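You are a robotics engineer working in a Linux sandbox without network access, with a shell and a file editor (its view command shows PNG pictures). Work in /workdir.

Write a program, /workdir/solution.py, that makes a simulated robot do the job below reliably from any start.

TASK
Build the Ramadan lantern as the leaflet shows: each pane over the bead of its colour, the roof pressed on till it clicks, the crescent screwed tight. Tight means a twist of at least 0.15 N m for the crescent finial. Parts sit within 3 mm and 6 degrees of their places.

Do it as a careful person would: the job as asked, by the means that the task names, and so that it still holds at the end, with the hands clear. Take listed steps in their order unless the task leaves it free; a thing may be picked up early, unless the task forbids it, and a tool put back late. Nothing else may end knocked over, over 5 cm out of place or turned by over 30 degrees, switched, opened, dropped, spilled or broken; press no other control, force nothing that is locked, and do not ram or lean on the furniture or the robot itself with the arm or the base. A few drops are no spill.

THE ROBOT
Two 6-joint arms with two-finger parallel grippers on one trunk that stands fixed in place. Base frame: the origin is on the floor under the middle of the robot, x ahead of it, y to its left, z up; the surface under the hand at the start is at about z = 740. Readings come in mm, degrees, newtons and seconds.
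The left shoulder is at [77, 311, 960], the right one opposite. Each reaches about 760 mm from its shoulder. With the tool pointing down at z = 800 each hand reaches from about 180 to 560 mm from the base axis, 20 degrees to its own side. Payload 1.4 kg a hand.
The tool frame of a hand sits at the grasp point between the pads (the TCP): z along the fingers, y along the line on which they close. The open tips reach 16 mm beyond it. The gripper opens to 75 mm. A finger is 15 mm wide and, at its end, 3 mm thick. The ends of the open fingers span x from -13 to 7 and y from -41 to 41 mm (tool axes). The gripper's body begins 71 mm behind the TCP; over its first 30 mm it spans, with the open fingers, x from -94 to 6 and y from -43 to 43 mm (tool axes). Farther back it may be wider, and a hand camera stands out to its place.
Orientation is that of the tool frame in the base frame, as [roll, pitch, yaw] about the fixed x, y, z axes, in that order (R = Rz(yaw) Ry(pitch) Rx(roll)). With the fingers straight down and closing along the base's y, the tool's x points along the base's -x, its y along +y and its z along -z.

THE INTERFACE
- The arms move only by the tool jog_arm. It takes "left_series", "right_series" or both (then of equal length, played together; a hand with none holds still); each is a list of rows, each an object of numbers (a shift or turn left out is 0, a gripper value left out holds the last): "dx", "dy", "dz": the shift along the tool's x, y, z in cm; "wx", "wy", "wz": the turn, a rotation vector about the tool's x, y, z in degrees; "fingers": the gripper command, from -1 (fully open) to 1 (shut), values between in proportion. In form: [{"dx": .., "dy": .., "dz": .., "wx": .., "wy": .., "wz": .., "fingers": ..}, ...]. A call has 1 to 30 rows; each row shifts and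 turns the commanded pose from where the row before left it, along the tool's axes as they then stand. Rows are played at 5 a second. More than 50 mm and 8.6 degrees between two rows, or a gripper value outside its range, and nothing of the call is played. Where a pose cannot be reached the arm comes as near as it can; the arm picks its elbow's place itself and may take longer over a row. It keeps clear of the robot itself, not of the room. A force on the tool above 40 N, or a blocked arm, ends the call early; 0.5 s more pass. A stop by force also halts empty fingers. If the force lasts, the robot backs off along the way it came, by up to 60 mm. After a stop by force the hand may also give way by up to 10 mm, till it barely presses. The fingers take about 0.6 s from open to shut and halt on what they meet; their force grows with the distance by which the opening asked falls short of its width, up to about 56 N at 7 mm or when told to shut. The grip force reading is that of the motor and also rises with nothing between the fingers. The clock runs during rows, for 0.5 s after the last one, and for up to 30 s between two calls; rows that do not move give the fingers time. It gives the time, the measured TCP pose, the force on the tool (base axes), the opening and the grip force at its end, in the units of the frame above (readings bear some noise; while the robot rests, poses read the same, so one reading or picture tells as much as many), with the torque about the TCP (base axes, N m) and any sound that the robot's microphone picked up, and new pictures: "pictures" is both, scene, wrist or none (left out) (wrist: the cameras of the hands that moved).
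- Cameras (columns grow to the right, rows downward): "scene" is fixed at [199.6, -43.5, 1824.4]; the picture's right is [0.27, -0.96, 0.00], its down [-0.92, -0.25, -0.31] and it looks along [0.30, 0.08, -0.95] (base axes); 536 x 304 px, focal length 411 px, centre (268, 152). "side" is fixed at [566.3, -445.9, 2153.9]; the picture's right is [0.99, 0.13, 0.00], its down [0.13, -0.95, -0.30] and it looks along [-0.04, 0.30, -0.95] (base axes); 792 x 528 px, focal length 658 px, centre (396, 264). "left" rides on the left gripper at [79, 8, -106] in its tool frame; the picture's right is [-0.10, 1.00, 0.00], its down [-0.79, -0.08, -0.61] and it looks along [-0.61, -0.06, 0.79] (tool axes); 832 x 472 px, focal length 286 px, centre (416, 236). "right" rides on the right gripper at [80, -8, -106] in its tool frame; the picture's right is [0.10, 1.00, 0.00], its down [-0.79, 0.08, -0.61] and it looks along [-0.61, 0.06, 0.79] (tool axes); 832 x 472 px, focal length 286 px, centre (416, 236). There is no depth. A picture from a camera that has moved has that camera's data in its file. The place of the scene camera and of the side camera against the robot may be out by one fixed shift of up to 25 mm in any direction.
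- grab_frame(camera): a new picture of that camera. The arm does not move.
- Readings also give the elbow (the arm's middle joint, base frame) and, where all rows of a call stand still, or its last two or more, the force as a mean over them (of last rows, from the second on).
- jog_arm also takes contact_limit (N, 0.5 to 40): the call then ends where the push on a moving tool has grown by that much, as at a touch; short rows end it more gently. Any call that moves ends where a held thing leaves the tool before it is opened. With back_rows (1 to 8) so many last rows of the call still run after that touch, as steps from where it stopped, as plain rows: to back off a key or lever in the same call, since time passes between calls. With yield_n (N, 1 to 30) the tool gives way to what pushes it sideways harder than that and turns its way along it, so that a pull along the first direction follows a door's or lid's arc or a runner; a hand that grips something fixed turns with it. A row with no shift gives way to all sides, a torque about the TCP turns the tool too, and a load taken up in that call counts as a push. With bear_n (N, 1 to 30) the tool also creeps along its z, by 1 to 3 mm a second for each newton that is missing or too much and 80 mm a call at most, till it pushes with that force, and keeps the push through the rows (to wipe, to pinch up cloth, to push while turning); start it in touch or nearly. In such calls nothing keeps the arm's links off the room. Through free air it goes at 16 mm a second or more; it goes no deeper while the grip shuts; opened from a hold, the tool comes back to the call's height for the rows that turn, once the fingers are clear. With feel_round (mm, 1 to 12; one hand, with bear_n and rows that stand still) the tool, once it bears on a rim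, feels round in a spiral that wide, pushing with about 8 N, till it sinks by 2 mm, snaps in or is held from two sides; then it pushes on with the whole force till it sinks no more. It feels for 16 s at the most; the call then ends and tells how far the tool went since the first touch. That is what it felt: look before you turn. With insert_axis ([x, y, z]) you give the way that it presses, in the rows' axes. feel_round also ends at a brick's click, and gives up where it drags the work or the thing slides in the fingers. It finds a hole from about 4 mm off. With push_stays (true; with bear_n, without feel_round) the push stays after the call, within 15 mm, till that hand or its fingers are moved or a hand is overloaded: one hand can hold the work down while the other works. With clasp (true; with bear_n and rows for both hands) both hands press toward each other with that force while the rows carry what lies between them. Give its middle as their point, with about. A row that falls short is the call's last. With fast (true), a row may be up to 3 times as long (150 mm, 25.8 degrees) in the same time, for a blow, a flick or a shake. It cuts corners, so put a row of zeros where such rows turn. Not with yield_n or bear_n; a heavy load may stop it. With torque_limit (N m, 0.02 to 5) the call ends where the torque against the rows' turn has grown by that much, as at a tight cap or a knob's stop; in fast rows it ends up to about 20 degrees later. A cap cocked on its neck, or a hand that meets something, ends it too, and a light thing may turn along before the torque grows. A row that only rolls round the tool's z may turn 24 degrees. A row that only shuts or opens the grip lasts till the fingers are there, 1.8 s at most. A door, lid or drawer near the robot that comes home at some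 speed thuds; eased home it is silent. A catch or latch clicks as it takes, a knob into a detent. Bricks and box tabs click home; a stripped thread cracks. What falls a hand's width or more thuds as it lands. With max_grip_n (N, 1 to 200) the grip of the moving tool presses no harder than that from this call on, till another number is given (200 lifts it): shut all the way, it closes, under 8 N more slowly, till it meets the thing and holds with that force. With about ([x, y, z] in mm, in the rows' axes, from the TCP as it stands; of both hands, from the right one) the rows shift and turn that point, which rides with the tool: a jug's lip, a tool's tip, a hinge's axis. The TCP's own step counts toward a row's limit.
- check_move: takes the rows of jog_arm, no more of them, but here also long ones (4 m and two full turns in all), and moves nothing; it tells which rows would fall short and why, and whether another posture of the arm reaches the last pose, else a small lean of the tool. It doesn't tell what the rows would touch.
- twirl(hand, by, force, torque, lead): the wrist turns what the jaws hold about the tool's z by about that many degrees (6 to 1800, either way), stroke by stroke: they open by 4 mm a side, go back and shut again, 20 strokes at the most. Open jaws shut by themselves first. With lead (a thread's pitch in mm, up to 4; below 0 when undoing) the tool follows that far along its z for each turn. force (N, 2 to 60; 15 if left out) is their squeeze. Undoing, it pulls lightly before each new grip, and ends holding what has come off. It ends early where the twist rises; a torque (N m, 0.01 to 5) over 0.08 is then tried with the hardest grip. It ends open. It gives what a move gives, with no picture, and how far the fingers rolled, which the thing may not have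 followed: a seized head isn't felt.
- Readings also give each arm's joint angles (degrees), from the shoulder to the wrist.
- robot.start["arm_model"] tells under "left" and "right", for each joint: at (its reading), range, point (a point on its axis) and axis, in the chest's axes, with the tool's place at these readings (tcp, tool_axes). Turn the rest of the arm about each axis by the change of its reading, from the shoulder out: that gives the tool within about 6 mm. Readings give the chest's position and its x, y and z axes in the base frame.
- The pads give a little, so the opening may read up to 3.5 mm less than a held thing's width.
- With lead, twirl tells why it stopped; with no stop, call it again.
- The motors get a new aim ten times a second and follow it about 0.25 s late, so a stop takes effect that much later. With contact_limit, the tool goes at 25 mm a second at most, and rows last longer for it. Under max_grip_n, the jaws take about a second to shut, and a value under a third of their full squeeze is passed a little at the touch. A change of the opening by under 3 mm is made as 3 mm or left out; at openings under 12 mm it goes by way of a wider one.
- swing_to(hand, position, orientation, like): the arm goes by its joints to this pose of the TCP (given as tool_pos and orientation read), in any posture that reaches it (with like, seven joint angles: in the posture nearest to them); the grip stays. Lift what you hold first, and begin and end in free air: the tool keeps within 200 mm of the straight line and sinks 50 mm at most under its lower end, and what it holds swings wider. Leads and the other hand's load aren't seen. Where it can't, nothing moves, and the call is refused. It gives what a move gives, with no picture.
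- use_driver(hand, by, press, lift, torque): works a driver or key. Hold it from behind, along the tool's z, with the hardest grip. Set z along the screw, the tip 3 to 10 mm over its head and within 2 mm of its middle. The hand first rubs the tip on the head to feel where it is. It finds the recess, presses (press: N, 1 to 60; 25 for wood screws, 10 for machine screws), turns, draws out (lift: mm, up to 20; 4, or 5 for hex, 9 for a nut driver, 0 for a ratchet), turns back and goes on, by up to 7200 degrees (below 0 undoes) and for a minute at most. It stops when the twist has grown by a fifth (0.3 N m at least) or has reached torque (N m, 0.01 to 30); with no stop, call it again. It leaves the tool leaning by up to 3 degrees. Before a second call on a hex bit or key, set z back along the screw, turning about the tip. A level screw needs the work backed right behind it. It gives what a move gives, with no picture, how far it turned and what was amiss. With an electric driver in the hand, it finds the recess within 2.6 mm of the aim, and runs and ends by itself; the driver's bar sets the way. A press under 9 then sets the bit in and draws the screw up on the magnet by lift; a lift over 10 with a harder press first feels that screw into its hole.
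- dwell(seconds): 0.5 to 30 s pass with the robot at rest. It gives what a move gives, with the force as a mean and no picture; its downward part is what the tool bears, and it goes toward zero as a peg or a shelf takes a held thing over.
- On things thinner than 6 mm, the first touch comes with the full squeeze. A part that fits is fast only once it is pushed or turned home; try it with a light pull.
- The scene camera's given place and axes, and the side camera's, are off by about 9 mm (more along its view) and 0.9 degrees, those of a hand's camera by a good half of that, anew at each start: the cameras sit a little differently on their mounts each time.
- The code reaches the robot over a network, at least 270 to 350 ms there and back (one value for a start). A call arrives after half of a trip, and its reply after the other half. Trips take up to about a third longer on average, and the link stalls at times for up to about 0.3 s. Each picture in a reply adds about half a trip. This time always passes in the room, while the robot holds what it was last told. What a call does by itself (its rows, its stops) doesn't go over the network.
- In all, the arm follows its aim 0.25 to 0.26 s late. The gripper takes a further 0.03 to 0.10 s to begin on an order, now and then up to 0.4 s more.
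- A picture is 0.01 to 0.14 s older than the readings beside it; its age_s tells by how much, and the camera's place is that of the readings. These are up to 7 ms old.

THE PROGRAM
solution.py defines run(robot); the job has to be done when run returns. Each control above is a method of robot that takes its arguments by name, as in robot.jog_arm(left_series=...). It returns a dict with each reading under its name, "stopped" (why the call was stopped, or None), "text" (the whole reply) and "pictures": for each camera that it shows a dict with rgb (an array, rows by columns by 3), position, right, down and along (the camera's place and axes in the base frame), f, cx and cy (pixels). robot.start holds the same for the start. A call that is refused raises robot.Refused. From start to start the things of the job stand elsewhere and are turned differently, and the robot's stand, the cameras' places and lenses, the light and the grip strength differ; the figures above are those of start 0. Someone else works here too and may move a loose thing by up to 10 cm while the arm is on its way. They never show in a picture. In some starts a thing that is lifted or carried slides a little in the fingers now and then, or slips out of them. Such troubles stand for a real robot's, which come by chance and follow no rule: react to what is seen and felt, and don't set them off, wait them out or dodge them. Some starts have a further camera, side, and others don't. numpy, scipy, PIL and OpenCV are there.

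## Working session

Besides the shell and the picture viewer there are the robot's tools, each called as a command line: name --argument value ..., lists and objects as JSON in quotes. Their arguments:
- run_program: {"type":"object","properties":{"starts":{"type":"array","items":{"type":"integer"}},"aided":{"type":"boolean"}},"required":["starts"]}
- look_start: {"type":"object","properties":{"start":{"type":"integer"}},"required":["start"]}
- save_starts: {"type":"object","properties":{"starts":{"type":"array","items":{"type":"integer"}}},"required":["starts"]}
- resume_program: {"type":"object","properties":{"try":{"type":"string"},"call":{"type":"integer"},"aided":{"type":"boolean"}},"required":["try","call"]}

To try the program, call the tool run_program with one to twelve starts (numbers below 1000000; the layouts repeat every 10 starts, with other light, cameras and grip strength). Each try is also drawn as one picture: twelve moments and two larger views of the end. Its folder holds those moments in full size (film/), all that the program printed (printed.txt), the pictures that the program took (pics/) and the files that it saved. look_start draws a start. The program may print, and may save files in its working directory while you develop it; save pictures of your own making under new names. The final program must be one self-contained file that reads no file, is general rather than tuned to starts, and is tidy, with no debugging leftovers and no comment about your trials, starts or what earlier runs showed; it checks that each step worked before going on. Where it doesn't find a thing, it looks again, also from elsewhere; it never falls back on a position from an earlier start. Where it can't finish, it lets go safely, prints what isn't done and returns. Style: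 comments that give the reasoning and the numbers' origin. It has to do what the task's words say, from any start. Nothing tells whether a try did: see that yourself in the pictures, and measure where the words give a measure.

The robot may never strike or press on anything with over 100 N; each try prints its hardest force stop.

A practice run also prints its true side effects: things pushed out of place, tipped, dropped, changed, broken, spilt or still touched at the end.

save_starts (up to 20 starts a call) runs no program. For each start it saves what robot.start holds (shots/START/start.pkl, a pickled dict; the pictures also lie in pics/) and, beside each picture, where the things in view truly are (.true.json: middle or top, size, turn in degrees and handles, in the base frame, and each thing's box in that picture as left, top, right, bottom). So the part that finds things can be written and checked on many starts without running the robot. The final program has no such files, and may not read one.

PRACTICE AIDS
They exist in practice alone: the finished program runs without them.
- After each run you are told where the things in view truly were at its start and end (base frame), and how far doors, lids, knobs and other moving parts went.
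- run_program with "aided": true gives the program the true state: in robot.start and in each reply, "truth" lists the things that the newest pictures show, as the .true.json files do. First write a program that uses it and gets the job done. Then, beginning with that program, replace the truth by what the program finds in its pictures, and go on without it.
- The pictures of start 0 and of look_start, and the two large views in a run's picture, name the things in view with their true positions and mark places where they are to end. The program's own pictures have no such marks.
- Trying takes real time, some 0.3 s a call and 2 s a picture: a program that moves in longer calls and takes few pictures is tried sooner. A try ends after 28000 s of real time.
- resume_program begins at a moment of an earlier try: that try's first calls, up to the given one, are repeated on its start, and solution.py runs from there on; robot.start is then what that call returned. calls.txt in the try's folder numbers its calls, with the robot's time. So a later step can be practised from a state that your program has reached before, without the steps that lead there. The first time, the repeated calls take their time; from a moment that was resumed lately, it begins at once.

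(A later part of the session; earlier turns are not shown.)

run_program --starts '[120,121,122,123,125,127]' --aided true

```text
start 120: the program ran to its end; ended at 747 s after 392 calls; force stops 0; side effects: none; picture: runs/027_start120/film.png
truly, at the start (base frame, mm): lantern frame middle [550.0, 26.0, 804.0], turned -114.0 degrees; tall wax candle middle [460.0, 317.0, 795.0], turned -82.0 degrees; red pane middle [524.0, 326.0, 803.0], turned -82.0 degrees; green pane middle [513.0, 402.0, 803.0], turned -82.0 degrees; blue pane middle [535.0, 251.0, 803.0], turned -82.0 degrees; red pane middle [585.0, 412.0, 803.0], turned -82.0 degrees; green pane middle [607.0, 262.0, 803.0], turned -82.0 degrees; blue pane middle [596.0, 337.0, 803.0], turned -82.0 degrees; copper dome middle [562.0, -397.0, 773.0], turned 117.0 degrees; lantern roof middle [512.0, -251.0, 808.0], turned -111.0 degrees; crescent finial middle [427.0, -448.0, 749.0], turned 22.0 degrees; roof board middle [493.0, -281.0, 746.0], turned -77.0 degrees; pane board middle [529.0, 327.0, 756.0], turned -82.0 degrees
truly, at the end (base frame, mm): lantern frame middle [318.0, 8.0, 804.0], turned -142.0 degrees; tall wax candle middle [318.0, 8.0, 807.0], turned -119.0 degrees; red pane middle [286.0, 48.0, 815.0], turned -142.0 degrees; green pane middle [267.0, 0.0, 815.0], turned -81.0 degrees; blue pane middle [299.0, -41.0, 815.0], turned 158.0 degrees; red pane middle [351.0, -33.0, 815.0], turned -142.0 degrees; green pane middle [370.0, 15.0, 815.0], turned -82.0 degrees; blue pane middle [337.0, 56.0, 815.0], turned 158.0 degrees; copper dome middle [319.0, 8.0, 937.0], turned -177.0 degrees; lantern roof middle [318.0, 8.0, 916.0], turned -83.0 degrees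; crescent finial middle [318.0, 8.0, 991.0], turned 161.0 degrees; pane board middle [529.0, 327.0, 756.0], turned -82.0 degrees
#265 STOP stopped in row 6 (right hand): the held thing left the tool; the commanded pose is now the measured one
roof: stopped in row 6 (right hand): the held thing left the tool; the commanded pose is now the measured one; trying again
screwing the crescent: a pose is out of reach; trying again
screwing the crescent: a pose is out of reach; trying again
screwing the crescent: a pose is out of reach; trying again
screwing the crescent: a pose is out of reach; trying again
screwing the crescent: a pose is out of reach; trying again
screwing the crescent: a pose is out of reach; trying again
Stopped: it could not be screwed tight. Not done: screwing.

start 121: the program ran to its end; ended at 794 s after 407 calls; force stops 0; side effects: none; picture: runs/027_start121/film.png
truly, at the start (base frame, mm): lantern frame middle [557.0, 27.0, 804.0], turned 81.0 degrees; tall wax candle middle [405.0, 374.0, 795.0], turned -91.0 degrees; red pane middle [470.0, 373.0, 803.0], turned -91.0 degrees; green pane middle [471.0, 449.0, 803.0], turned -91.0 degrees; blue pane middle [469.0, 297.0, 803.0], turned -91.0 degrees; red pane middle [544.0, 448.0, 803.0], turned -91.0 degrees; green pane middle [542.0, 296.0, 803.0], turned -91.0 degrees; blue pane middle [543.0, 372.0, 803.0], turned -91.0 degrees; copper dome middle [504.0, -382.0, 768.0], turned 42.0 degrees; lantern roof middle [492.0, -185.0, 808.0], turned -87.0 degrees; crescent finial middle [432.0, -379.0, 756.0], turned 8.0 degrees; roof board middle [495.0, -237.0, 746.0], turned -87.0 degrees; pane board middle [475.0, 373.0, 756.0], turned -91.0 degrees
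truly, at the end (base frame, mm): lantern frame middle [285.0, 9.0, 804.0], turned 98.0 degrees; tall wax candle middle [285.0, 9.0, 807.0], turned 175.0 degrees; red pane middle [233.0, 2.0, 815.0], turned -82.0 degrees; green pane middle [265.0, -40.0, 815.0], turned 158.0 degrees; blue pane middle [253.0, 50.0, 815.0], turned -142.0 degrees; red pane middle [337.0, 16.0, 815.0], turned -82.0 degrees; green pane middle [305.0, 57.0, 815.0], turned 159.0 degrees; blue pane middle [317.0, -32.0, 815.0], turned -142.0 degrees; copper dome middle [285.0, 9.0, 937.0], turned 159.0 degrees; lantern roof middle [285.0, 9.0, 916.0], turned -23.0 degrees; crescent finial middle [285.0, 9.0, 991.0], turned -178.0 degrees; pane board middle [475.0, 373.0, 756.0], turned -91.0 degrees
screwing the crescent: a pose is out of reach; trying again
screwing the crescent: a pose is out of reach; trying again
screwing the crescent: a pose is out of reach; trying again
screwing the crescent: a pose is out of reach; trying again
screwing the crescent: a pose is out of reach; trying again
screwing the crescent: a pose is out of reach; trying again
Stopped: it could not be screwed tight. Not done: screwing.

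start 122: the program ran to its end; ended at 725 s after 376 calls; force stops 0; side effects: none; picture: runs/027_start122/film.png
truly, at the start (base frame, mm): lantern frame middle [526.0, -15.0, 804.0], turned 114.0 degrees; tall wax candle middle [459.0, 323.0, 795.0], turned -84.0 degrees; red pane middle [524.0, 330.0, 803.0], turned -84.0 degrees; green pane middle [516.0, 406.0, 803.0], turned -84.0 degrees; blue pane middle [531.0, 255.0, 803.0], turned -84.0 degrees; red pane middle [588.0, 413.0, 803.0], turned -84.0 degrees; green pane middle [604.0, 262.0, 803.0], turned -84.0 degrees; blue pane middle [596.0, 338.0, 803.0], turned -84.0 degrees; copper dome middle [436.0, -422.0, 768.0], turned -24.0 degrees; lantern roof middle [486.0, -247.0, 808.0], turned 139.0 degrees; crescent finial middle [510.0, -383.0, 761.0], turned -16.0 degrees; pane board middle [529.0, 331.0, 756.0], turned -84.0 degrees; roof board middle [535.0, -300.0, 746.0], turned -90.0 degrees
truly, at the end (base frame, mm): lantern frame middle [317.0, -4.0, 804.0], turned 99.0 degrees; tall wax candle middle [317.0, -3.0, 807.0], turned -180.0 degrees; red pane middle [266.0, -11.0, 815.0], turned -81.0 degrees; green pane middle [298.0, -53.0, 815.0], turned 158.0 degrees; blue pane middle [285.0, 38.0, 815.0], turned -141.0 degrees; red pane middle [368.0, 4.0, 815.0], turned -81.0 degrees; green pane middle [336.0, 45.0, 815.0], turned 159.0 degrees; blue pane middle [349.0, -45.0, 815.0], turned -141.0 degrees; copper dome middle [317.0, -4.0, 937.0], turned 46.0 degrees; lantern roof middle [317.0, -4.0, 916.0], turned 158.0 degrees; crescent finial middle [317.0, -4.0, 991.0], turned 171.0 degrees; pane board middle [529.0, 331.0, 756.0], turned -84.0 degrees
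screwing the crescent: a pose is out of reach; trying again
screwing the crescent: a pose is out of reach; trying again
screwing the crescent: a pose is out of reach; trying again
screwing the crescent: a pose is out of reach; trying again
screwing the crescent: a pose is out of reach; trying again
screwing the crescent: a pose is out of reach; trying again
Stopped: it could not be screwed tight. Not done: screwing.

start 123: the program ran to its end; ended at 816 s after 456 calls; force stops 0; side effects: none; picture: runs/027_start123/film.png
truly, at the start (base frame, mm): lantern frame middle [564.0, -31.0, 804.0], turned -11.0 degrees; tall wax candle middle [406.0, 275.0, 795.0], turned -80.0 degrees; red pane middle [470.0, 286.0, 803.0], turned -80.0 degrees; green pane middle [457.0, 361.0, 803.0], turned -80.0 degrees; blue pane middle [483.0, 212.0, 803.0], turned -80.0 degrees; red pane middle [529.0, 374.0, 803.0], turned -80.0 degrees; green pane middle [555.0, 224.0, 803.0], turned -80.0 degrees; blue pane middle [542.0, 299.0, 803.0], turned -80.0 degrees; copper dome middle [515.0, -321.0, 773.0], turned -173.0 degrees; lantern roof middle [401.0, -477.0, 803.0], turned -64.0 degrees; crescent finial middle [378.0, -323.0, 753.0], turned 56.0 degrees; pane board middle [475.0, 287.0, 756.0], turned -80.0 degrees; roof board middle [485.0, -346.0, 746.0], turned -84.0 degrees
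truly, at the end (base frame, mm): lantern frame middle [314.0, 7.0, 804.0], turned -20.0 degrees; tall wax candle middle [314.0, 8.0, 807.0], turned -146.0 degrees; red pane middle [297.0, -42.0, 815.0], turned 160.0 degrees; green pane middle [281.0, 47.0, 815.0], turned -139.0 degrees; blue pane middle [365.0, 16.0, 815.0], turned -80.0 degrees; red pane middle [331.0, 56.0, 815.0], turned 161.0 degrees; green pane middle [348.0, -32.0, 815.0], turned -140.0 degrees; blue pane middle [263.0, -2.0, 815.0], turned -80.0 degrees; copper dome middle [314.0, 7.0, 937.0], turned -118.0 degrees; lantern roof middle [314.0, 7.0, 916.0], turned 41.0 degrees; crescent finial middle [314.0, 7.0, 991.0], turned 162.0 degrees; pane board middle [475.0, 287.0, 756.0], turned -80.0 degrees
screwing the crescent: a pose is out of reach; trying again
screwing the crescent: a pose is out of reach; trying again
screwing the crescent: a pose is out of reach; trying again
screwing the crescent: a pose is out of reach; trying again
screwing the crescent: a pose is out of reach; trying again
screwing the crescent: a pose is out of reach; trying again
Stopped: it could not be screwed tight. Not done: screwing.

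start 125: the program ran to its end; ended at 781 s after 428 calls; force stops 0; side effects: none; picture: runs/027_start125/film.png
truly, at the start (base frame, mm): lantern frame middle [521.0, -134.0, 804.0], turned -140.0 degrees; tall wax candle middle [452.0, 175.0, 795.0], turned -91.0 degrees; red pane middle [517.0, 174.0, 803.0], turned -91.0 degrees; green pane middle [518.0, 250.0, 803.0], turned -91.0 degrees; blue pane middle [516.0, 98.0, 803.0], turned -91.0 degrees; red pane middle [591.0, 249.0, 803.0], turned -91.0 degrees; green pane middle [589.0, 97.0, 803.0], turned -91.0 degrees; blue pane middle [590.0, 173.0, 803.0], turned -91.0 degrees; copper dome middle [596.0, -596.0, 768.0], turned 47.0 degrees; lantern roof middle [465.0, -392.0, 808.0], turned 127.0 degrees; crescent finial middle [426.0, -553.0, 749.0], turned -10.0 degrees; pane board middle [522.0, 174.0, 756.0], turned -91.0 degrees; roof board middle [535.0, -450.0, 746.0], turned -90.0 degrees
truly, at the end (base frame, mm): lantern frame middle [335.0, 5.0, 804.0], turned -142.0 degrees; tall wax candle middle [335.0, 5.0, 807.0], turned -111.0 degrees; red pane middle [303.0, 46.0, 815.0], turned -142.0 degrees; green pane middle [284.0, -2.0, 815.0], turned -82.0 degrees; blue pane middle [316.0, -43.0, 815.0], turned 159.0 degrees; red pane middle [368.0, -36.0, 815.0], turned -142.0 degrees; green pane middle [387.0, 13.0, 815.0], turned -82.0 degrees; blue pane middle [354.0, 54.0, 815.0], turned 158.0 degrees; copper dome middle [336.0, 5.0, 937.0], turned 147.0 degrees; lantern roof middle [335.0, 5.0, 916.0], turned 158.0 degrees; crescent finial middle [335.0, 5.0, 991.0], turned 173.0 degrees; pane board middle [522.0, 174.0, 756.0], turned -91.0 degrees
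bringing the frame near: the lantern is not where it was; trying again
roof: the lantern is not where it was; trying again
screwing the crescent: a pose is out of reach; trying again
screwing the crescent: a pose is out of reach; trying again
screwing the crescent: a pose is out of reach; trying again
screwing the crescent: a pose is out of reach; trying again
screwing the crescent: a pose is out of reach; trying again
screwing the crescent: a pose is out of reach; trying again
Stopped: it could not be screwed tight. Not done: screwing.

start 127: the program ran to its end; ended at 1086 s after 598 calls; force stops 0; side effects: none; picture: runs/027_start127/film.png
truly, at the start (base frame, mm): lantern frame middle [420.0, -155.0, 804.0], turned 116.0 degrees; tall wax candle middle [412.0, 203.0, 795.0], turned -86.0 degrees; red pane middle [477.0, 208.0, 803.0], turned -86.0 degrees; green pane middle [472.0, 284.0, 803.0], turned -86.0 degrees; blue pane middle [483.0, 132.0, 803.0], turned -86.0 degrees; red pane middle [545.0, 289.0, 803.0], turned -86.0 degrees; green pane middle [555.0, 137.0, 803.0], turned -86.0 degrees; blue pane middle [550.0, 213.0, 803.0], turned -86.0 degrees; copper dome middle [504.0, -575.0, 773.0], turned 171.0 degrees; lantern roof middle [505.0, -422.0, 808.0], turned -101.0 degrees; crescent finial middle [410.0, -515.0, 761.0], turned -166.0 degrees; pane board middle [482.0, 208.0, 756.0], turned -86.0 degrees; roof board middle [496.0, -473.0, 746.0], turned -101.0 degrees
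truly, at the end (base frame, mm): lantern frame middle [304.0, 4.0, 804.0], turned 99.0 degrees; tall wax candle middle [304.0, 4.0, 807.0], turned -106.0 degrees; red pane middle [253.0, -4.0, 815.0], turned -81.0 degrees; green pane middle [285.0, -44.0, 815.0], turned 158.0 degrees; blue pane middle [272.0, 44.0, 815.0], turned -141.0 degrees; red pane middle [355.0, 11.0, 815.0], turned -81.0 degrees; green pane middle [322.0, 52.0, 815.0], turned 159.0 degrees; blue pane middle [335.0, -37.0, 815.0], turned -141.0 degrees; copper dome middle [304.0, 3.0, 938.0], turned -105.0 degrees; lantern roof middle [304.0, 4.0, 917.0], turned -21.0 degrees; crescent finial middle [304.0, 4.0, 992.0], turned -123.0 degrees; roof board middle [496.0, -471.0, 746.0], turned -101.0 degrees; pane board middle [482.0, 208.0, 756.0], turned -86.0 degrees
finial: it would not go in; trying again
finial: the lantern is not where it was; trying again
finial: it would not go in; trying again
finial: it is not in its place; trying again
screwing the crescent: a pose is out of reach; trying again
screwing the crescent: a pose is out of reach; trying again
screwing the crescent: a pose is out of reach; trying again
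screwing the crescent: a pose is out of reach; trying again
screwing the crescent: a pose is out of reach; trying again
screwing the crescent: a pose is out of reach; trying again
Stopped: it could not be screwed tight. Not done: screwing.
```

```bash
cd /workdir/dev; wc -l src/*.py; cat src/e_job.py
```

```text
  114 src/a_geometry.py
  234 src/b_shapes.py
  209 src/c_vision.py
  289 src/d_arm.py
  713 src/e_job.py
 1559 total


# ---------------------------------------------------------------- the parts

ROUND = tuple(range(0, 360, 15))


def stances(shape, height, yaws=(0,), tilts=(0,), rolls=(0,)):
    """Poses of a shape with its middle over the origin, so high above the table."""
    return [shift(0, 0, TABLE + height) @ rz(yaw) @ ry(tilt) @ rz(roll) @ shift(*-shape.middle)
            for yaw in yaws for tilt in tilts for roll in rolls]


@dataclass(eq=False)
class Part:
    shape: Shape
    side: int               # 1 or -1: whether it is looked for on the left or on the right first
    rests: list             # (shape as it shows, stances, doubt): first as it is laid out, then as it may fall
    grip: float             # the TCP's height on it
    width: float            # what the fingers read on it
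    opening: float
    force: float
    pitches: tuple          # of the tool against its axis, as suit it best; 180 is straight down
    entry: float            # its foot's height in the lantern where it first has to fit
    bite: float = 9         # how far below that it is surely in
    fence: float = 0        # the height in the lantern that the fingertips must stay above
    turns: tuple = ROUND    # about its axis, that leave it the same
    sides: tuple = ROUND    # from which it can be gripped


# The boards are 12 thick. Loose parts lie on them, beside them or across an edge, so they are sought at half that.
LOOSE = (8, 8, 8, 20, 20, 25)
CANDLE_PART = Part(CANDLE, 1, [(HELD_UP_CANDLE, stances(CANDLE, 55), (8, 8, 8, 4, 4, 1)),
                               (CANDLE, stances(CANDLE, 16, ROUND, (90,)), (8, 8, 8, 10, 10, 1))],
                   grip=76, width=19.5, opening=44, force=15, pitches=(160,), entry=46)
# A pane is taken by the upper corners of its rim, which stand over the posts till it is three quarters in.
PANE_PARTS = {colour: Part(pane, 1, [(RACKED_PANES[colour], stances(pane, 63, range(0, 180, 12)), (8, 8, 8, 4, 4, 8)),
                                     (pane, stances(pane, 8, ROUND[:12], (90,), (90,)), LOOSE)],
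                           grip=100, width=51, opening=68, force=20, pitches=(155,), entry=POST_TOP,
                           fence=POST_TOP + 3, turns=(0, 180), sides=(90, 270)) for colour, pane in PANES.items()}
ROOF_PART = Part(ROOF, -1, [(ROOF, stances(ROOF, 65, range(0, 60, 8)), (15, 15, 15, 8, 8, 8)),
                            (ROOF, stances(ROOF, 32, ROUND, (118,), (0, 30)), LOOSE)],
                 grip=58, width=46.5, opening=70, force=200, pitches=(165,), entry=POST_TOP, bite=5, turns=ROUND[::4])
DOME_PART = Part(DOME, -1, [(DOME, stances(DOME, 29) + stances(DOME, 29, ROUND[::3], (21,)), (8, 8, 8, 12, 12, 1)),
                            (DOME, stances(DOME, 31, ROUND[::2], (70, 110, 150)), (8, 8, 8, 20, 20, 1))],
                 grip=19, width=55.5, opening=75, force=25, pitches=(150,), entry=ROOF_SEAT + STUD_TIP)
FINIAL_PART = Part(FINIAL, -1, [(FINIAL, stances(FINIAL, 15, range(0, 360, 20), (90, 112), (0, 55, 90, 125)), LOOSE),
                                (FINIAL, stances(FINIAL, 33, ROUND[:12:2]), LOOSE)],
                   grip=8, width=23.6, opening=46, force=40, pitches=(110, 250), entry=ROOF_SEAT + STUD_TIP)


# ---------------------------------------------------------------- the job

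CLUTTER = TABLE + 130  # nothing that is laid out stands higher than the frame's posts
# From where the table is searched, for the left arm; the right arm's places mirror them.
STATIONS = ((490, 330), (500, 490), (500, 150), (320, 220), (340, 470), (580, 330), (420, 0))
# Here, with one face toward the left shoulder, that arm reaches all six faces and both arms reach the crescent.
WORKPLACE = shift(303, 18, TABLE) @ rz(40)
LIFT, HOVER = 35, 20  # clear of the rack's slots, which are 20 deep; and over the place where a part enters
SECOND_AIMS = ((0, 0), (0, 0), (1.6, 0), (-1.6, 0), (0, 1.4), (0, -1.4), (3, 0), (-3, 0))


def outlook(target, distance, azimuth, elevation):
    """The tool pose whose camera sees a point from so far, in the part of its picture that the fingers leave free."""
    return shift(*target) @ rz(azimuth) @ ry(90 + elevation) @ shift(0, 0, -distance) @ ry(17) @ shift(-80, 0, 106)


def level(T):
    return shift(*T[:2, 3], TABLE) @ rz(heading(T[:, 0]))


def higher(T, rise):
    return shift(0, 0, rise) @ T


class Job:
    def __init__(self, robot):
        self.left, self.right = Arm(robot, 'left'), Arm(robot, 'right')
        self.arm = self.right            # the one at work; the other is parked
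        self.lantern = copy.copy(FRAME)  # grows as parts are put on
        self.top = POST_TOP
        self.frame = None                # where the lantern stands
        self.stand = 0                   # counts its moves
        self.beads = np.zeros((3, 3))    # how often each pair of faces showed each colour
        self.last_place = None           # where the part in work was last known to be
        self.lay = None                  # how it lay when it was taken

    # -- getting about

    def raised(self, T, height):
        """T with hand and load above a height, drawn back and tipped as far as the arm needs to reach that."""
        arm, points = self.arm, self.arm.points()
        if apply(T, points)[:, 2].min() > height:
            return T
        outward, q, ways = unit([*(T[:2, 3] - arm.base[:2]), 0]), arm.joints_of(T)[0], []
        for eased in (1, 0.85, 0.7, 0.4):  # a wrist near its limits is straightened on the way
            start = axes(*arm.pose_of(q * [1, 1, 1, 1, eased, eased])[:3, :3].T, T[:3, 3])
            for back, tip in itertools.product((0, 40, 80, 130), (0, 10, -15, 20, -30, 30, 45)):
                way = shift(*-outward * back) @ about(T[:3, 3], turn(*np.cross(outward, UP) * tip)) @ start
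                ways.append(higher(way, height - apply(way, points)[:, 2].min()))
                if arm.room(ways[-1]) > 4:
                    return ways[-1]
        return max(ways, key=arm.room)

    def travel(self, target, **options):
        """Goes up, across and down to a pose."""
        height = CLUTTER
        if self.frame is not None:
            line = np.linspace(self.arm.tool[:2, 3], target[:2, 3], 20)
            if np.linalg.norm(line - self.frame[:2, 3], axis=1).min() < 220:  # the hand reaches 130 about its TCP
                height = max(height, TABLE + self.top)
        self.arm.go(self.raised(self.arm.tool, height + 18), self.raised(target, height + 18), target, **options)

    def park(self):
        self.travel(shift(260, 1.2 * self.arm.base[1], 1030) @ ry(160))

    def use(self, arm):
        if arm is not self.arm:
            self.park()
            self.arm = arm

    def gap(self, T, points):
        """How near points of the tool at T come to the lantern."""
        return np.inf if self.frame is None else self.lantern.gaps(apply(inverse(self.frame) @ T, points)).min()

    def view(self):
        """The newest picture of the arm at work; a part in its fingers is measured in it."""
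        arm, view = self.arm, self.arm.view()
        if arm.part:
            # It may have slid down, or swung about the line of the grip.
            starts = [higher(arm.tool @ ry(swung) @ arm.gripped, -slid) for slid in (0, 8) for swung in (0, -7, 7, -16, 16, -28, 28)]
            fits = [view.fit(arm.part.shape, T, 5, (1.5, 1.5, 1.5, 2, 5, 3), pivot=inverse(T) @ arm.tool) for T in starts]
            fit = best_fit(f for f in fits if f.count > 0.7 * fits[0].count)
            if fit.score < fits[0].score + 0.05:
                fit = fits[0]
            if fit.score > 0.5:
                arm.held = inverse(arm.tool) @ fit.pose
                if fit is not fits[0]:
                    arm.gripped = arm.held
            log('held', fit.score, fit.count, fit is fits[0], amounts(arm.held @ inverse(arm.gripped)))
            view.blockers.append((arm.part.shape, arm.tool @ arm.held))
        return view

    def look_at(self, point, distance, azimuth=0.0, elevation=55):
        """Takes a picture of a point, as nearly from the side asked as reach and the things about allow."""
        arm, points = self.arm, self.arm.points()
        changes = sorted(itertools.product((0, 30, 60, 100, 150), (0, -12, 12, -24, 24, 35), (0, 0.3, 0.6, 1)),
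                         key=lambda change: change[0] / 60 + abs(change[1]) / 12 + change[2] * (abs(azimuth) + 1) / 20)
        for farther, steeper, less in changes:
            T = outlook(point, distance + farther, heading(point - arm.base) + azimuth * (1 - less), elevation + steeper)
            if arm.part:  # the load fills the picture's middle
                T = T @ shift(0, 0.4 * distance * arm.left, 0)
            if arm.room(T) > 6 and apply(T, points)[:, 2].min() > CLUTTER + 10 and self.gap(T, points) > 30:
                self.travel(T, width=None if arm.part else 6, pictures='wrist')
                return self.view()
        return None

    # -- the frame

    def find_lantern(self, view, guess, radius=120):
        """The lantern in a picture: at the guess, or else wherever it has been moved within the radius."""
        fit = view.refit(self.lantern, guess, (8, 8, 8, 2, 2, 3), good=0.72, tries=4)
        if fit.score < 0.72 or fit.count < 100:
            poses = view.search(self.lantern, stances(FRAME, POST_TOP / 2, range(0, 60, 6)), guess[:2, 3], radius)
            fits = [view.fit(self.lantern, T, 6, (20, 20, 20, 5, 5, 6)) for T in poses]
            found = best_fit(f for f in fits if f.count > 150 and angle(f.pose[:3, 2], UP) < 10)
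            if found.score > max(0.64, fit.score + 0.05):
                # Its edges look the same every 60 degrees; beads and panes tell the faces apart.
                turns = [found.pose @ rz(a) for a in range(0, 360, 60)]
                pose = max(turns, key=lambda T: view.colours(self.lantern, T).sum() - angle(T[:3, 0], guess[:3, 0]) / 90)
                fit = view.fit(self.lantern, pose, 1.5)
        log('lantern', fit.score, fit.count, '' if fit.pose is None else show(fit.pose))
        if fit.score < 0.6 or fit.count < 100:
            return NO_FIT
        if self.frame is not None and norm(fit.pose[:2, 3] - self.frame[:2, 3]) > 25:
            self.moved()
        self.frame = level(fit.pose)
        return fit

    def follow_lantern(self, view):
        """The lantern's pose as a near picture shows it. With little of it in view, its last place counts for much."""
        fit = view.fit(self.lantern, self.frame, 4, (4, 4, 2.5, 0.8, 0.8, 1.5))
        log('follow', fit.score, fit.count, '' if fit.pose is None else show(fit.pose))
        if fit.count < 100:
            return fit.pose if fit.score > 0.65 else self.frame
        if fit.score < 0.65:
            stand, fit = self.stand, self.find_lantern(view, self.frame)
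            if fit.pose is None:
                self.seek_lantern()
            if fit.pose is None or stand != self.stand:
                raise Failed('the lantern is not where it was')
        self.frame = level(fit.pose)
        return fit.pose

    def moved(self):
        self.stand += 1
        self.beads[:] = 0

    def seek_lantern(self):
        """Looks for the lantern from well above, first where it last stood, then all over the table's middle."""
        places = [] if self.frame is None else [self.frame[:2, 3]]
        for place in places + [(490, -50), (380, -50), (480, -200), (480, 120), (330, -150), (580, -50)]:
            point = np.array([*place, TABLE + 60])
            view = self.look_at(point, 380, 0, 50)
            guess = shift(*place, TABLE) if self.frame is None else self.frame
            if view and self.find_lantern(view, guess, 200).score > 0.64:
                return
        raise Failed('the lantern frame was not found')

    def sight(self, azimuth, elevation, distance):
        """One more view of the frame, to learn the arm's errors and the beads' colours."""
        arm, view = self.arm, self.look_at(apply(self.frame, FRAME.middle), distance, azimuth, elevation)
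        fit = self.find_lantern(view, self.frame) if view else NO_FIT
        if fit.pose is None:
            return self.seek_lantern()
        view.blockers.append((self.lantern, fit.pose))
        for face, colour in itertools.product(range(6), range(3)):
            self.beads[face % 3, colour] += view.share(bead(GLASS[colour]), fit.pose @ rz(60 * face))
        seen = inverse(view.camera) @ fit.pose
        arm.calibrate(seen, fit.info, self.stand)
        self.frame = level(arm.tool @ arm.mount @ seen)
        log('errors', arm.errors, show(arm.tool @ arm.mount @ seen))

    def astray(self):
        """How far the frame stands from the workplace, and the turn that it lacks."""
        return norm((WORKPLACE - self.frame)[:3, 3]), wrap(heading(WORKPLACE[:, 0]) - heading(self.frame[:, 0]), 60)

    def draw_frame(self):
        """Pulls the frame by a post to the workplace.

        The fingers close across one face, between its outer lip and the next face's inner one. That is
        the post's narrowest width, 15, so it does not twist in them.
        """
        arm, pull = self.arm, (WORKPLACE - self.frame)[:3, 3]
        goal = shift(*pull) @ self.frame @ rz(self.astray()[1])

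        def merit(grasp):
            T = self.frame @ grasp
            return min(arm.room(T), arm.room(higher(T, 45)), arm.room(goal @ grasp), self.gap(T, BULK), 12) \
                - 0.1 * angle(pull, T[:3, 3] - apply(self.frame, 112 * UP)) - 0.1 * angle(T[:3, 2], -UP)

        grasp = max((rz(face) @ shift(x, 49.5, 112) @ rz(way) @ ry(pitch) for face in range(0, 360, 60)
                     for x in (27, -27) for way in (0, 180) for pitch in range(135, 171, 5)), key=merit)
        log('merit', merit(grasp))
        self.travel(higher(self.frame @ grasp, 45), width=42, pictures='wrist')
        target = self.follow_lantern(self.view()) @ grasp
        arm.go(higher(target, 35), pace=0.4)
        arm.settle(ZERO, target[:3, 3] + 35 * UP, 2)
        arm.go(target, pace=0.3)
        arm.hold(width=0, max_grip_n=200)
        try:
            if not 11 < arm.width < 19:
                raise Failed('the post was missed')
            held, end = inverse(arm.tool) @ self.frame, goal @ inverse(self.frame) @ arm.tool
            # Pulled flat, so high up, it would tip; an upward pull takes load off its leading edge.
            arm.go(higher(arm.tool, 12), higher(end, 12), pace=0.34)
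            arm.go(end, pace=0.2)
            self.frame = level(arm.tool @ held)
        finally:
            self.moved()
            arm.let_go(42)
            arm.go(higher(arm.tool, 45))

    def bring_frame(self):
        for leeway in (1, 1, 1.5, 2):
            if (np.abs(self.astray()) < leeway * np.array([20, 12])).all():
                return
            with self.retrying('bringing the frame near'):
                self.draw_frame()
< truncated lines 277-426 >
...elf, seat):
        """Lays the part on a free spot as it lay before, but turned so that it can be taken to suit its seat."""
        arm, part, placings = self.arm, self.arm.part, {}
        around = np.array([320, 230 * arm.left, TABLE])
        view = self.look_at(around, 330, 0, 65) or self.view()
        view.blockers.append((self.lantern, self.frame))
        lay = shift(*-apply(self.lay, part.shape.middle)[:2]) @ self.lay
        lay = higher(lay, TABLE - apply(lay, part.shape.marks[:, 0])[:, 2].min())
        spots = sorted((around + (x, y, 0) for x in range(-40, 121, 40) for y in range(-80, 161, 40)),
                       key=lambda spot: view.clutter(spot, 55) + norm(spot - around) / 2000)
        options = []
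        for spot, yaw in itertools.product(spots[:3], ROUND[::2]):
            pose = shift(*spot[:2]) @ rz(yaw) @ lay
            T = pose @ inverse(arm.held)
            if min(arm.room(T), arm.room(higher(T, 45))) > 4:
                options.append((self.plan(part, pose, seat, placings)[0] - 100 * view.clutter(spot, 55), pose))
        if not options:
            raise Lost('there is no place to lay it down')
        pose = max(options, key=lambda option: option[0])[1]
        log('aside', max(option[0] for option in options), show(pose))
        target = pose @ inverse(arm.held)
        self.travel(higher(target, 40))
        arm.go(higher(target, 16), pace=0.3)
        arm.sink(ZERO, target[:3, 3] - 20 * UP)
        self.last_place = apply(pose, part.shape.middle)[:2]
        arm.let_go(part.opening)
        arm.go(higher(arm.tool, 45), pace=0.5)

    # -- putting a part in its place

    def hover(self, part, seat):
        """Brings the part over its seat. Where hand and part hide the lantern, that is also looked at from beside."""
        arm, rise = self.arm, part.entry - seat[2, 3] + HOVER
        self.travel(higher(self.frame @ seat, rise) @ inverse(arm.held), pictures='wrist')
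        view = self.view()
        if len(view.edges(self.lantern, self.frame)[0]) < 110:
            aside = 62 + abs(apply(arm.held, part.shape.marks[:, 0])[:, 1]).max()
            poses = (higher(arm.tool @ shift(x * aside, y * aside), z) for z in (20, 5) for x in (0.3, 0) for y in (1, -1))
            arm.go(max(poses, key=lambda T: min(arm.room(T), self.gap(T, arm.points()) - 8, 4)), pictures='wrist')
            stand = self.stand
            if self.find_lantern(self.view(), self.frame).pose is None or stand != self.stand:
                self.seek_lantern()
                raise Failed('the lantern is not where it was')
            arm.go(higher(self.frame @ seat, rise) @ inverse(arm.held), pictures='wrist')
            view = self.view()
        return view

    def enter(self, part, seat):
        """Looks and corrects till the part has gone in. Returns the seat's pose as this posture sees it."""
        arm, view, over, stops = self.arm, self.hover(part, seat), part.entry - seat[2, 3], []
        for _ in range(20):
            place, foot = self.follow_lantern(view) @ seat, arm.held[:3, 3]
            error = amounts(inverse(place) @ arm.tool @ arm.held)
            gap = error[2] - over
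            log('enter', gap, error)
            # A picture gives the depth to 3 mm; against an earlier miss the arm's readings give it to 1.
            if norm(error[:2]) < 4.5 and stops and (gap < -0.6 * part.bite or arm.tool[2, 3] < max(stops) - 3.5):
                return place
            # After a miss the aim is varied, mostly along the camera's view, where one picture tells least.
            along = rz(heading(place[:3, 3] - view.camera[:3, 3]))
            aim = shift(*apply(along, [*SECOND_AIMS[len(stops) % len(SECOND_AIMS)], 0])) @ place @ shift(0, 0, over)
            crooked = norm(error[3:5] if part.turns is ROUND else error[3:]) > 2
            if gap < 0 or (stops and arm.tool[2, 3] < stops[-1] + 1):
                arm.go(higher(arm.tool, 6 - gap), aim @ shift(0, 0, 6) @ inverse(arm.held), pace=0.3, pictures='wrist')
            elif crooked or gap > 12 or norm(error[:2]) > 6:
                arm.go(aim @ shift(0, 0, 6) @ inverse(arm.held), pace=0.36, pictures='wrist')
            else:
                arm.settle(foot, apply(aim, 4 * UP))
                short = arm.sink(foot, apply(aim, -part.bite * UP))
                log('sunk', short, (inverse(aim) @ arm.tool @ arm.held)[:3, 3])
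                stops.append(arm.tool[2, 3])
            view = self.view()
        raise Failed('it would not go in')

    def put(self, part, seat):
        arm = self.arm
        place = self.enter(part, seat)
        end = place @ shift(0, 0, self.release_height(part, seat, arm.held))
        if (arm.tool @ arm.held)[2, 3] - end[2, 3] > 10:
            arm.go(end @ shift(0, 0, 5) @ inverse(arm.held), pace=0.25)
        short = arm.sink(arm.held[:3, 3], end[:3, 3])
        log('down', short, amounts(inverse(end) @ arm.tool @ arm.held))
        if short > 6:
            arm.go(higher(end, part.entry - seat[2, 3] + 10) @ inverse(arm.held), pace=0.3)
            raise Failed('it stuck on its way down')
        if part is ROOF_PART:
            self.press_home()
        arm.let_go(part.opening)
        # A hand that came from the side leaves that way; the others go straight up.
        back = arm.tool @ shift(0, 0, -45)
        arm.go(back if arm.tool[2, 2] > -0.6 and arm.room(back) > 0 else higher(arm.tool, 30), pace=0.4)

    def press_home(self):
        """Presses the roof on, ever harder, till it is heard to click; the robot stops itself at 40 N."""
        arm = self.arm
        foot = arm.held[:3, 3]
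        for force in range(6, 40, 4):
            clicked = self.clicked()
            arm.press(foot, -force * UP)
            log('press', force, apply(arm.tool, foot), arm.reply[arm.side + '_ft_force'], arm.heard)
            if clicked:
                break
        arm.press(foot, ZERO)
        if not self.clicked():
            arm.go(higher(arm.tool, 20), pace=0.3)
            raise Failed('it did not click')

    def clicked(self):
        return any(sound in self.arm.heard for sound in ('snap', 'click'))

    def inspect(self, part, seat):
        """Looks at the part's seat from the side. Returns the part's pose in the lantern, or None if it is not there."""
        middle, before = apply(self.frame @ seat, part.shape.middle), self.lantern
        facing = wrap(heading((self.frame @ seat)[:, 1]) - heading(middle - self.arm.base), 180)
        azimuth = 0.6 * facing if part.fence else 0
        if part is not FINIAL_PART:  # which is still to be turned
            self.lantern = before.joined(part.shape, seat, edges=part in (ROOF_PART, DOME_PART))
        for more, distance in ((0, 220), (30, 260), (-30, 260)):
            view = self.look_at(middle, distance, azimuth + more, 55 if seat[2, 3] < ROOF_SEAT else 30)
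            frame = self.find_lantern(view, self.frame).pose if view else None
            if frame is None:
                continue
            view.blockers.append((before, frame))
            yaws = range(0, 180, 20) if part is FINIAL_PART else (0,)
            fit = best_fit(view.fit(part.shape, frame @ higher(seat, rise) @ rz(yaw), 3, (1, 1, 4, 1, 1, 2 + 2 * len(yaws)))
                           for rise in (0, -6, 6, 14, 24) for yaw in yaws)
            log('inspect', fit.score, fit.count, '' if fit.pose is None else (round(float(view.share(part.shape, fit.pose)), 2),
                amounts(inverse(frame @ seat) @ fit.pose)))
            if fit.score > 0.5 and view.share(part.shape, fit.pose) > 0.3:
                return inverse(frame) @ fit.pose
        self.lantern = before
        self.seek_lantern()
        return None

    @contextlib.contextmanager
    def retrying(self, what):
        """Catches a failed try and backs the hand off, ready for the next one."""
        try:
            yield
        except Failed as trouble:
            print(f'{what}: {trouble}; trying again')
            arm = self.arm
            if arm.part:
                arm.check_load()
                if not arm.part:
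                    self.last_place = arm.tool[:2, 3]
            if arm.room(higher(arm.tool, 30)) > 0:
                arm.go(higher(arm.tool, 30), pace=0.4)

    def mount(self, part, seats):
        """Fetches a part and puts it in the first of the seats that suits, till a picture shows it there.

        That seat is struck off the list.
        """
        self.last_place, choice = None, 0
        for _ in range(8):
            with self.retrying(part.shape.name):
                if self.top == POST_TOP and self.astray()[0] > 45:
                    worker = self.arm
                    self.use(self.right if worker is self.left else self.left)
                    self.sight(0, 55, 280)
                    self.bring_frame()
                    self.use(worker)
                    self.sight(0, 55, 280)
                if not self.arm.part:
                    pose = self.hunt(part)
                    choice = 0 if len(seats) == 1 or self.plan(part, pose, seats[0], {})[0] > 0 else 1
                    self.take(part, pose, seats[choice])
                arm = self.arm
                merit, turned = self.best_turn(part, seats[choice], arm.held)
                log('turn', merit, choice)
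                if merit < 1:
                    self.lay_aside(seats[choice])
                    continue
                arm.heard = ''
                self.put(part, turned)
                self.last_place = self.frame[:2, 3]
                found = self.inspect(part, turned)
                if found is None:
                    raise Failed('it is not in its place')
                self.top = max(self.top, seats.pop(choice)[2, 3] + 2 * part.shape.middle[2])
                return
        raise Lost('it could not be put in its place')

    # -- the crescent

    def screw(self, finial):
        """Turns the crescent down its thread by half turns, then tightens it. finial is its pose in the lantern."""
        arm = self.arm
        ahead = heading(self.frame[:3, 3] - arm.base)

        def grip(azimuth, rise=0.0):
            # Leaning by 13 degrees keeps the wrist in reach all the way round.
            return shift(*centre + rise * UP) @ rz(azimuth) @ ry(167)

        def sweep(start, end, rise=0.0):
            return [grip(azimuth, rise) for azimuth in np.linspace(start, end, 7)[1:]]

        # The fingers take the nut on both sides of the crescent's plate.
        azimuth = ahead + wrap(heading((self.frame @ finial)[:, 0]) - ahead, 180)
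        centre = apply(self.frame, NUT_GRIP * UP)
        self.travel(grip(azimuth, 68), width=50, pictures='wrist')
        for rise in (30, 0):
            centre = apply(self.follow_lantern(self.view()), NUT_GRIP * UP)
            arm.go(grip(azimuth, arm.tool[2, 3] - centre[2]), grip(azimuth, rise), pace=0.36, pictures='wrist')
        for _ in range(24):
            if azimuth < ahead - 75:
                arm.hold(width=50)
                arm.go(*sweep(azimuth, azimuth + 180))
                azimuth += 180
            arm.settle(ZERO, centre, 1.2)
            arm.hold(width=0, max_grip_n=40)
            if abs(arm.width - FINIAL_PART.width) > 4:
                raise Failed('the fingers missed the nut')
            snug = arm.go(*sweep(azimuth, ahead - 90, -3), torque_limit=0.15)
            log('stroke', snug, arm.width, arm.reply[arm.side + '_wrist_torque'], arm.reply[arm.side + '_ft_force'], arm.tool[:3, 3] - centre)
            if snug and self.tighten(centre):
                return
            azimuth = ahead + wrap(heading(arm.tool[:, 1]) - 90 - ahead)
        raise Failed('it did not get tight')

    def tighten(self, centre):
        """Turns on in small steps till the twist reads twice what is asked, as friction is in the reading too.

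        The twist grows by 0.017 N m a degree, and the whole lantern turns along from 0.45 N m on.
        """
        arm, twists = self.arm, [0.0]
        for _ in range(14):
            aim = about(centre, rz(-2)) @ arm.aim
            if abs(arm.joints_of(aim)[0][5]) > JOINT_SPANS[5]:
                break
            arm.play(arm.bridge(arm.joints_of(aim)[0], 3), max_grip_n=200)
            twists.append(arm.reply[arm.side + '_wrist_torque'][2])
            if min(twists[-2:]) > 0.32:
                break
        log('twists', twists)
        arm.press(ZERO, ZERO)
        return sorted(twists)[-2:][0] > 0.24

    def screw_tight(self):
        """Screws the crescent on with the nearer arm, till it is tight and a picture shows it down on the dome."""
        tight = False
        for _ in range(6):
            with self.retrying('screwing the crescent'):
                self.use(min((self.left, self.right), key=lambda arm: norm(self.frame[:3, 3] - arm.base) - 25 * (arm is self.arm)))
                finial = self.inspect(FINIAL_PART, shift(0, 0, FINIAL_SEAT))
                if tight and finial is not None and finial[2, 3] < FINIAL_SEAT + 3:
                    return
                tight = False
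                if finial is None:
                    self.mount(FINIAL_PART, [shift(0, 0, FINIAL_START)])
                    continue
                try:
                    self.screw(finial)
                    tight = True
                finally:
                    self.arm.let_go(50)
                    self.arm.go(self.raised(self.arm.tool, TABLE + self.top + 5), pace=0.5)
        raise Lost('it could not be screwed tight')

    # -- the leaflet

    def build(self, todo):
        """Works through the leaflet, striking each step off the list as it is done."""
        for arm in (self.right, self.left):
            arm.find_camera()
        self.use(self.left)
        self.use(self.right)
        faces = self.set_up_frame()
        for colour, face in faces.items():
            for half in (0, 180):
                self.lantern = self.lantern.joined(bead(colour), rz(60 * face + half), edges=False)
        steps = [(CANDLE_PART, [shift(0, 0, FLOOR)]),
                 *((PANE_PARTS[colour], [rz(60 * face + half) @ shift(0, PANE_APOTHEM, FLOOR) for half in (0, 180)])
                   for colour, face in faces.items()),
                 (ROOF_PART, [shift(0, 0, ROOF_SEAT)]), (DOME_PART, [shift(0, 0, DOME_SEAT)]),
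                 (FINIAL_PART, [shift(0, 0, FINIAL_START)])]
        for part, seats in steps:
            seats.sort(key=lambda seat: (self.frame @ seat)[0, 3])
            while seats:
                self.mount(part, seats)
                todo.pop(0)
        self.screw_tight()
        todo.pop(0)
        self.park()


def run(robot):
    job = Job(robot)
    todo = ['candle', *(f'{colour} pane' for colour in GLASS for _ in range(2)), 'roof', 'dome', 'crescent', 'screwing']
    try:
        job.build(todo)
        print('The lantern is built.')
    except (Failed, Lost, robot.Refused) as trouble:
        print(f'Stopped: {trouble}. Not done: {", ".join(todo)}.')
```

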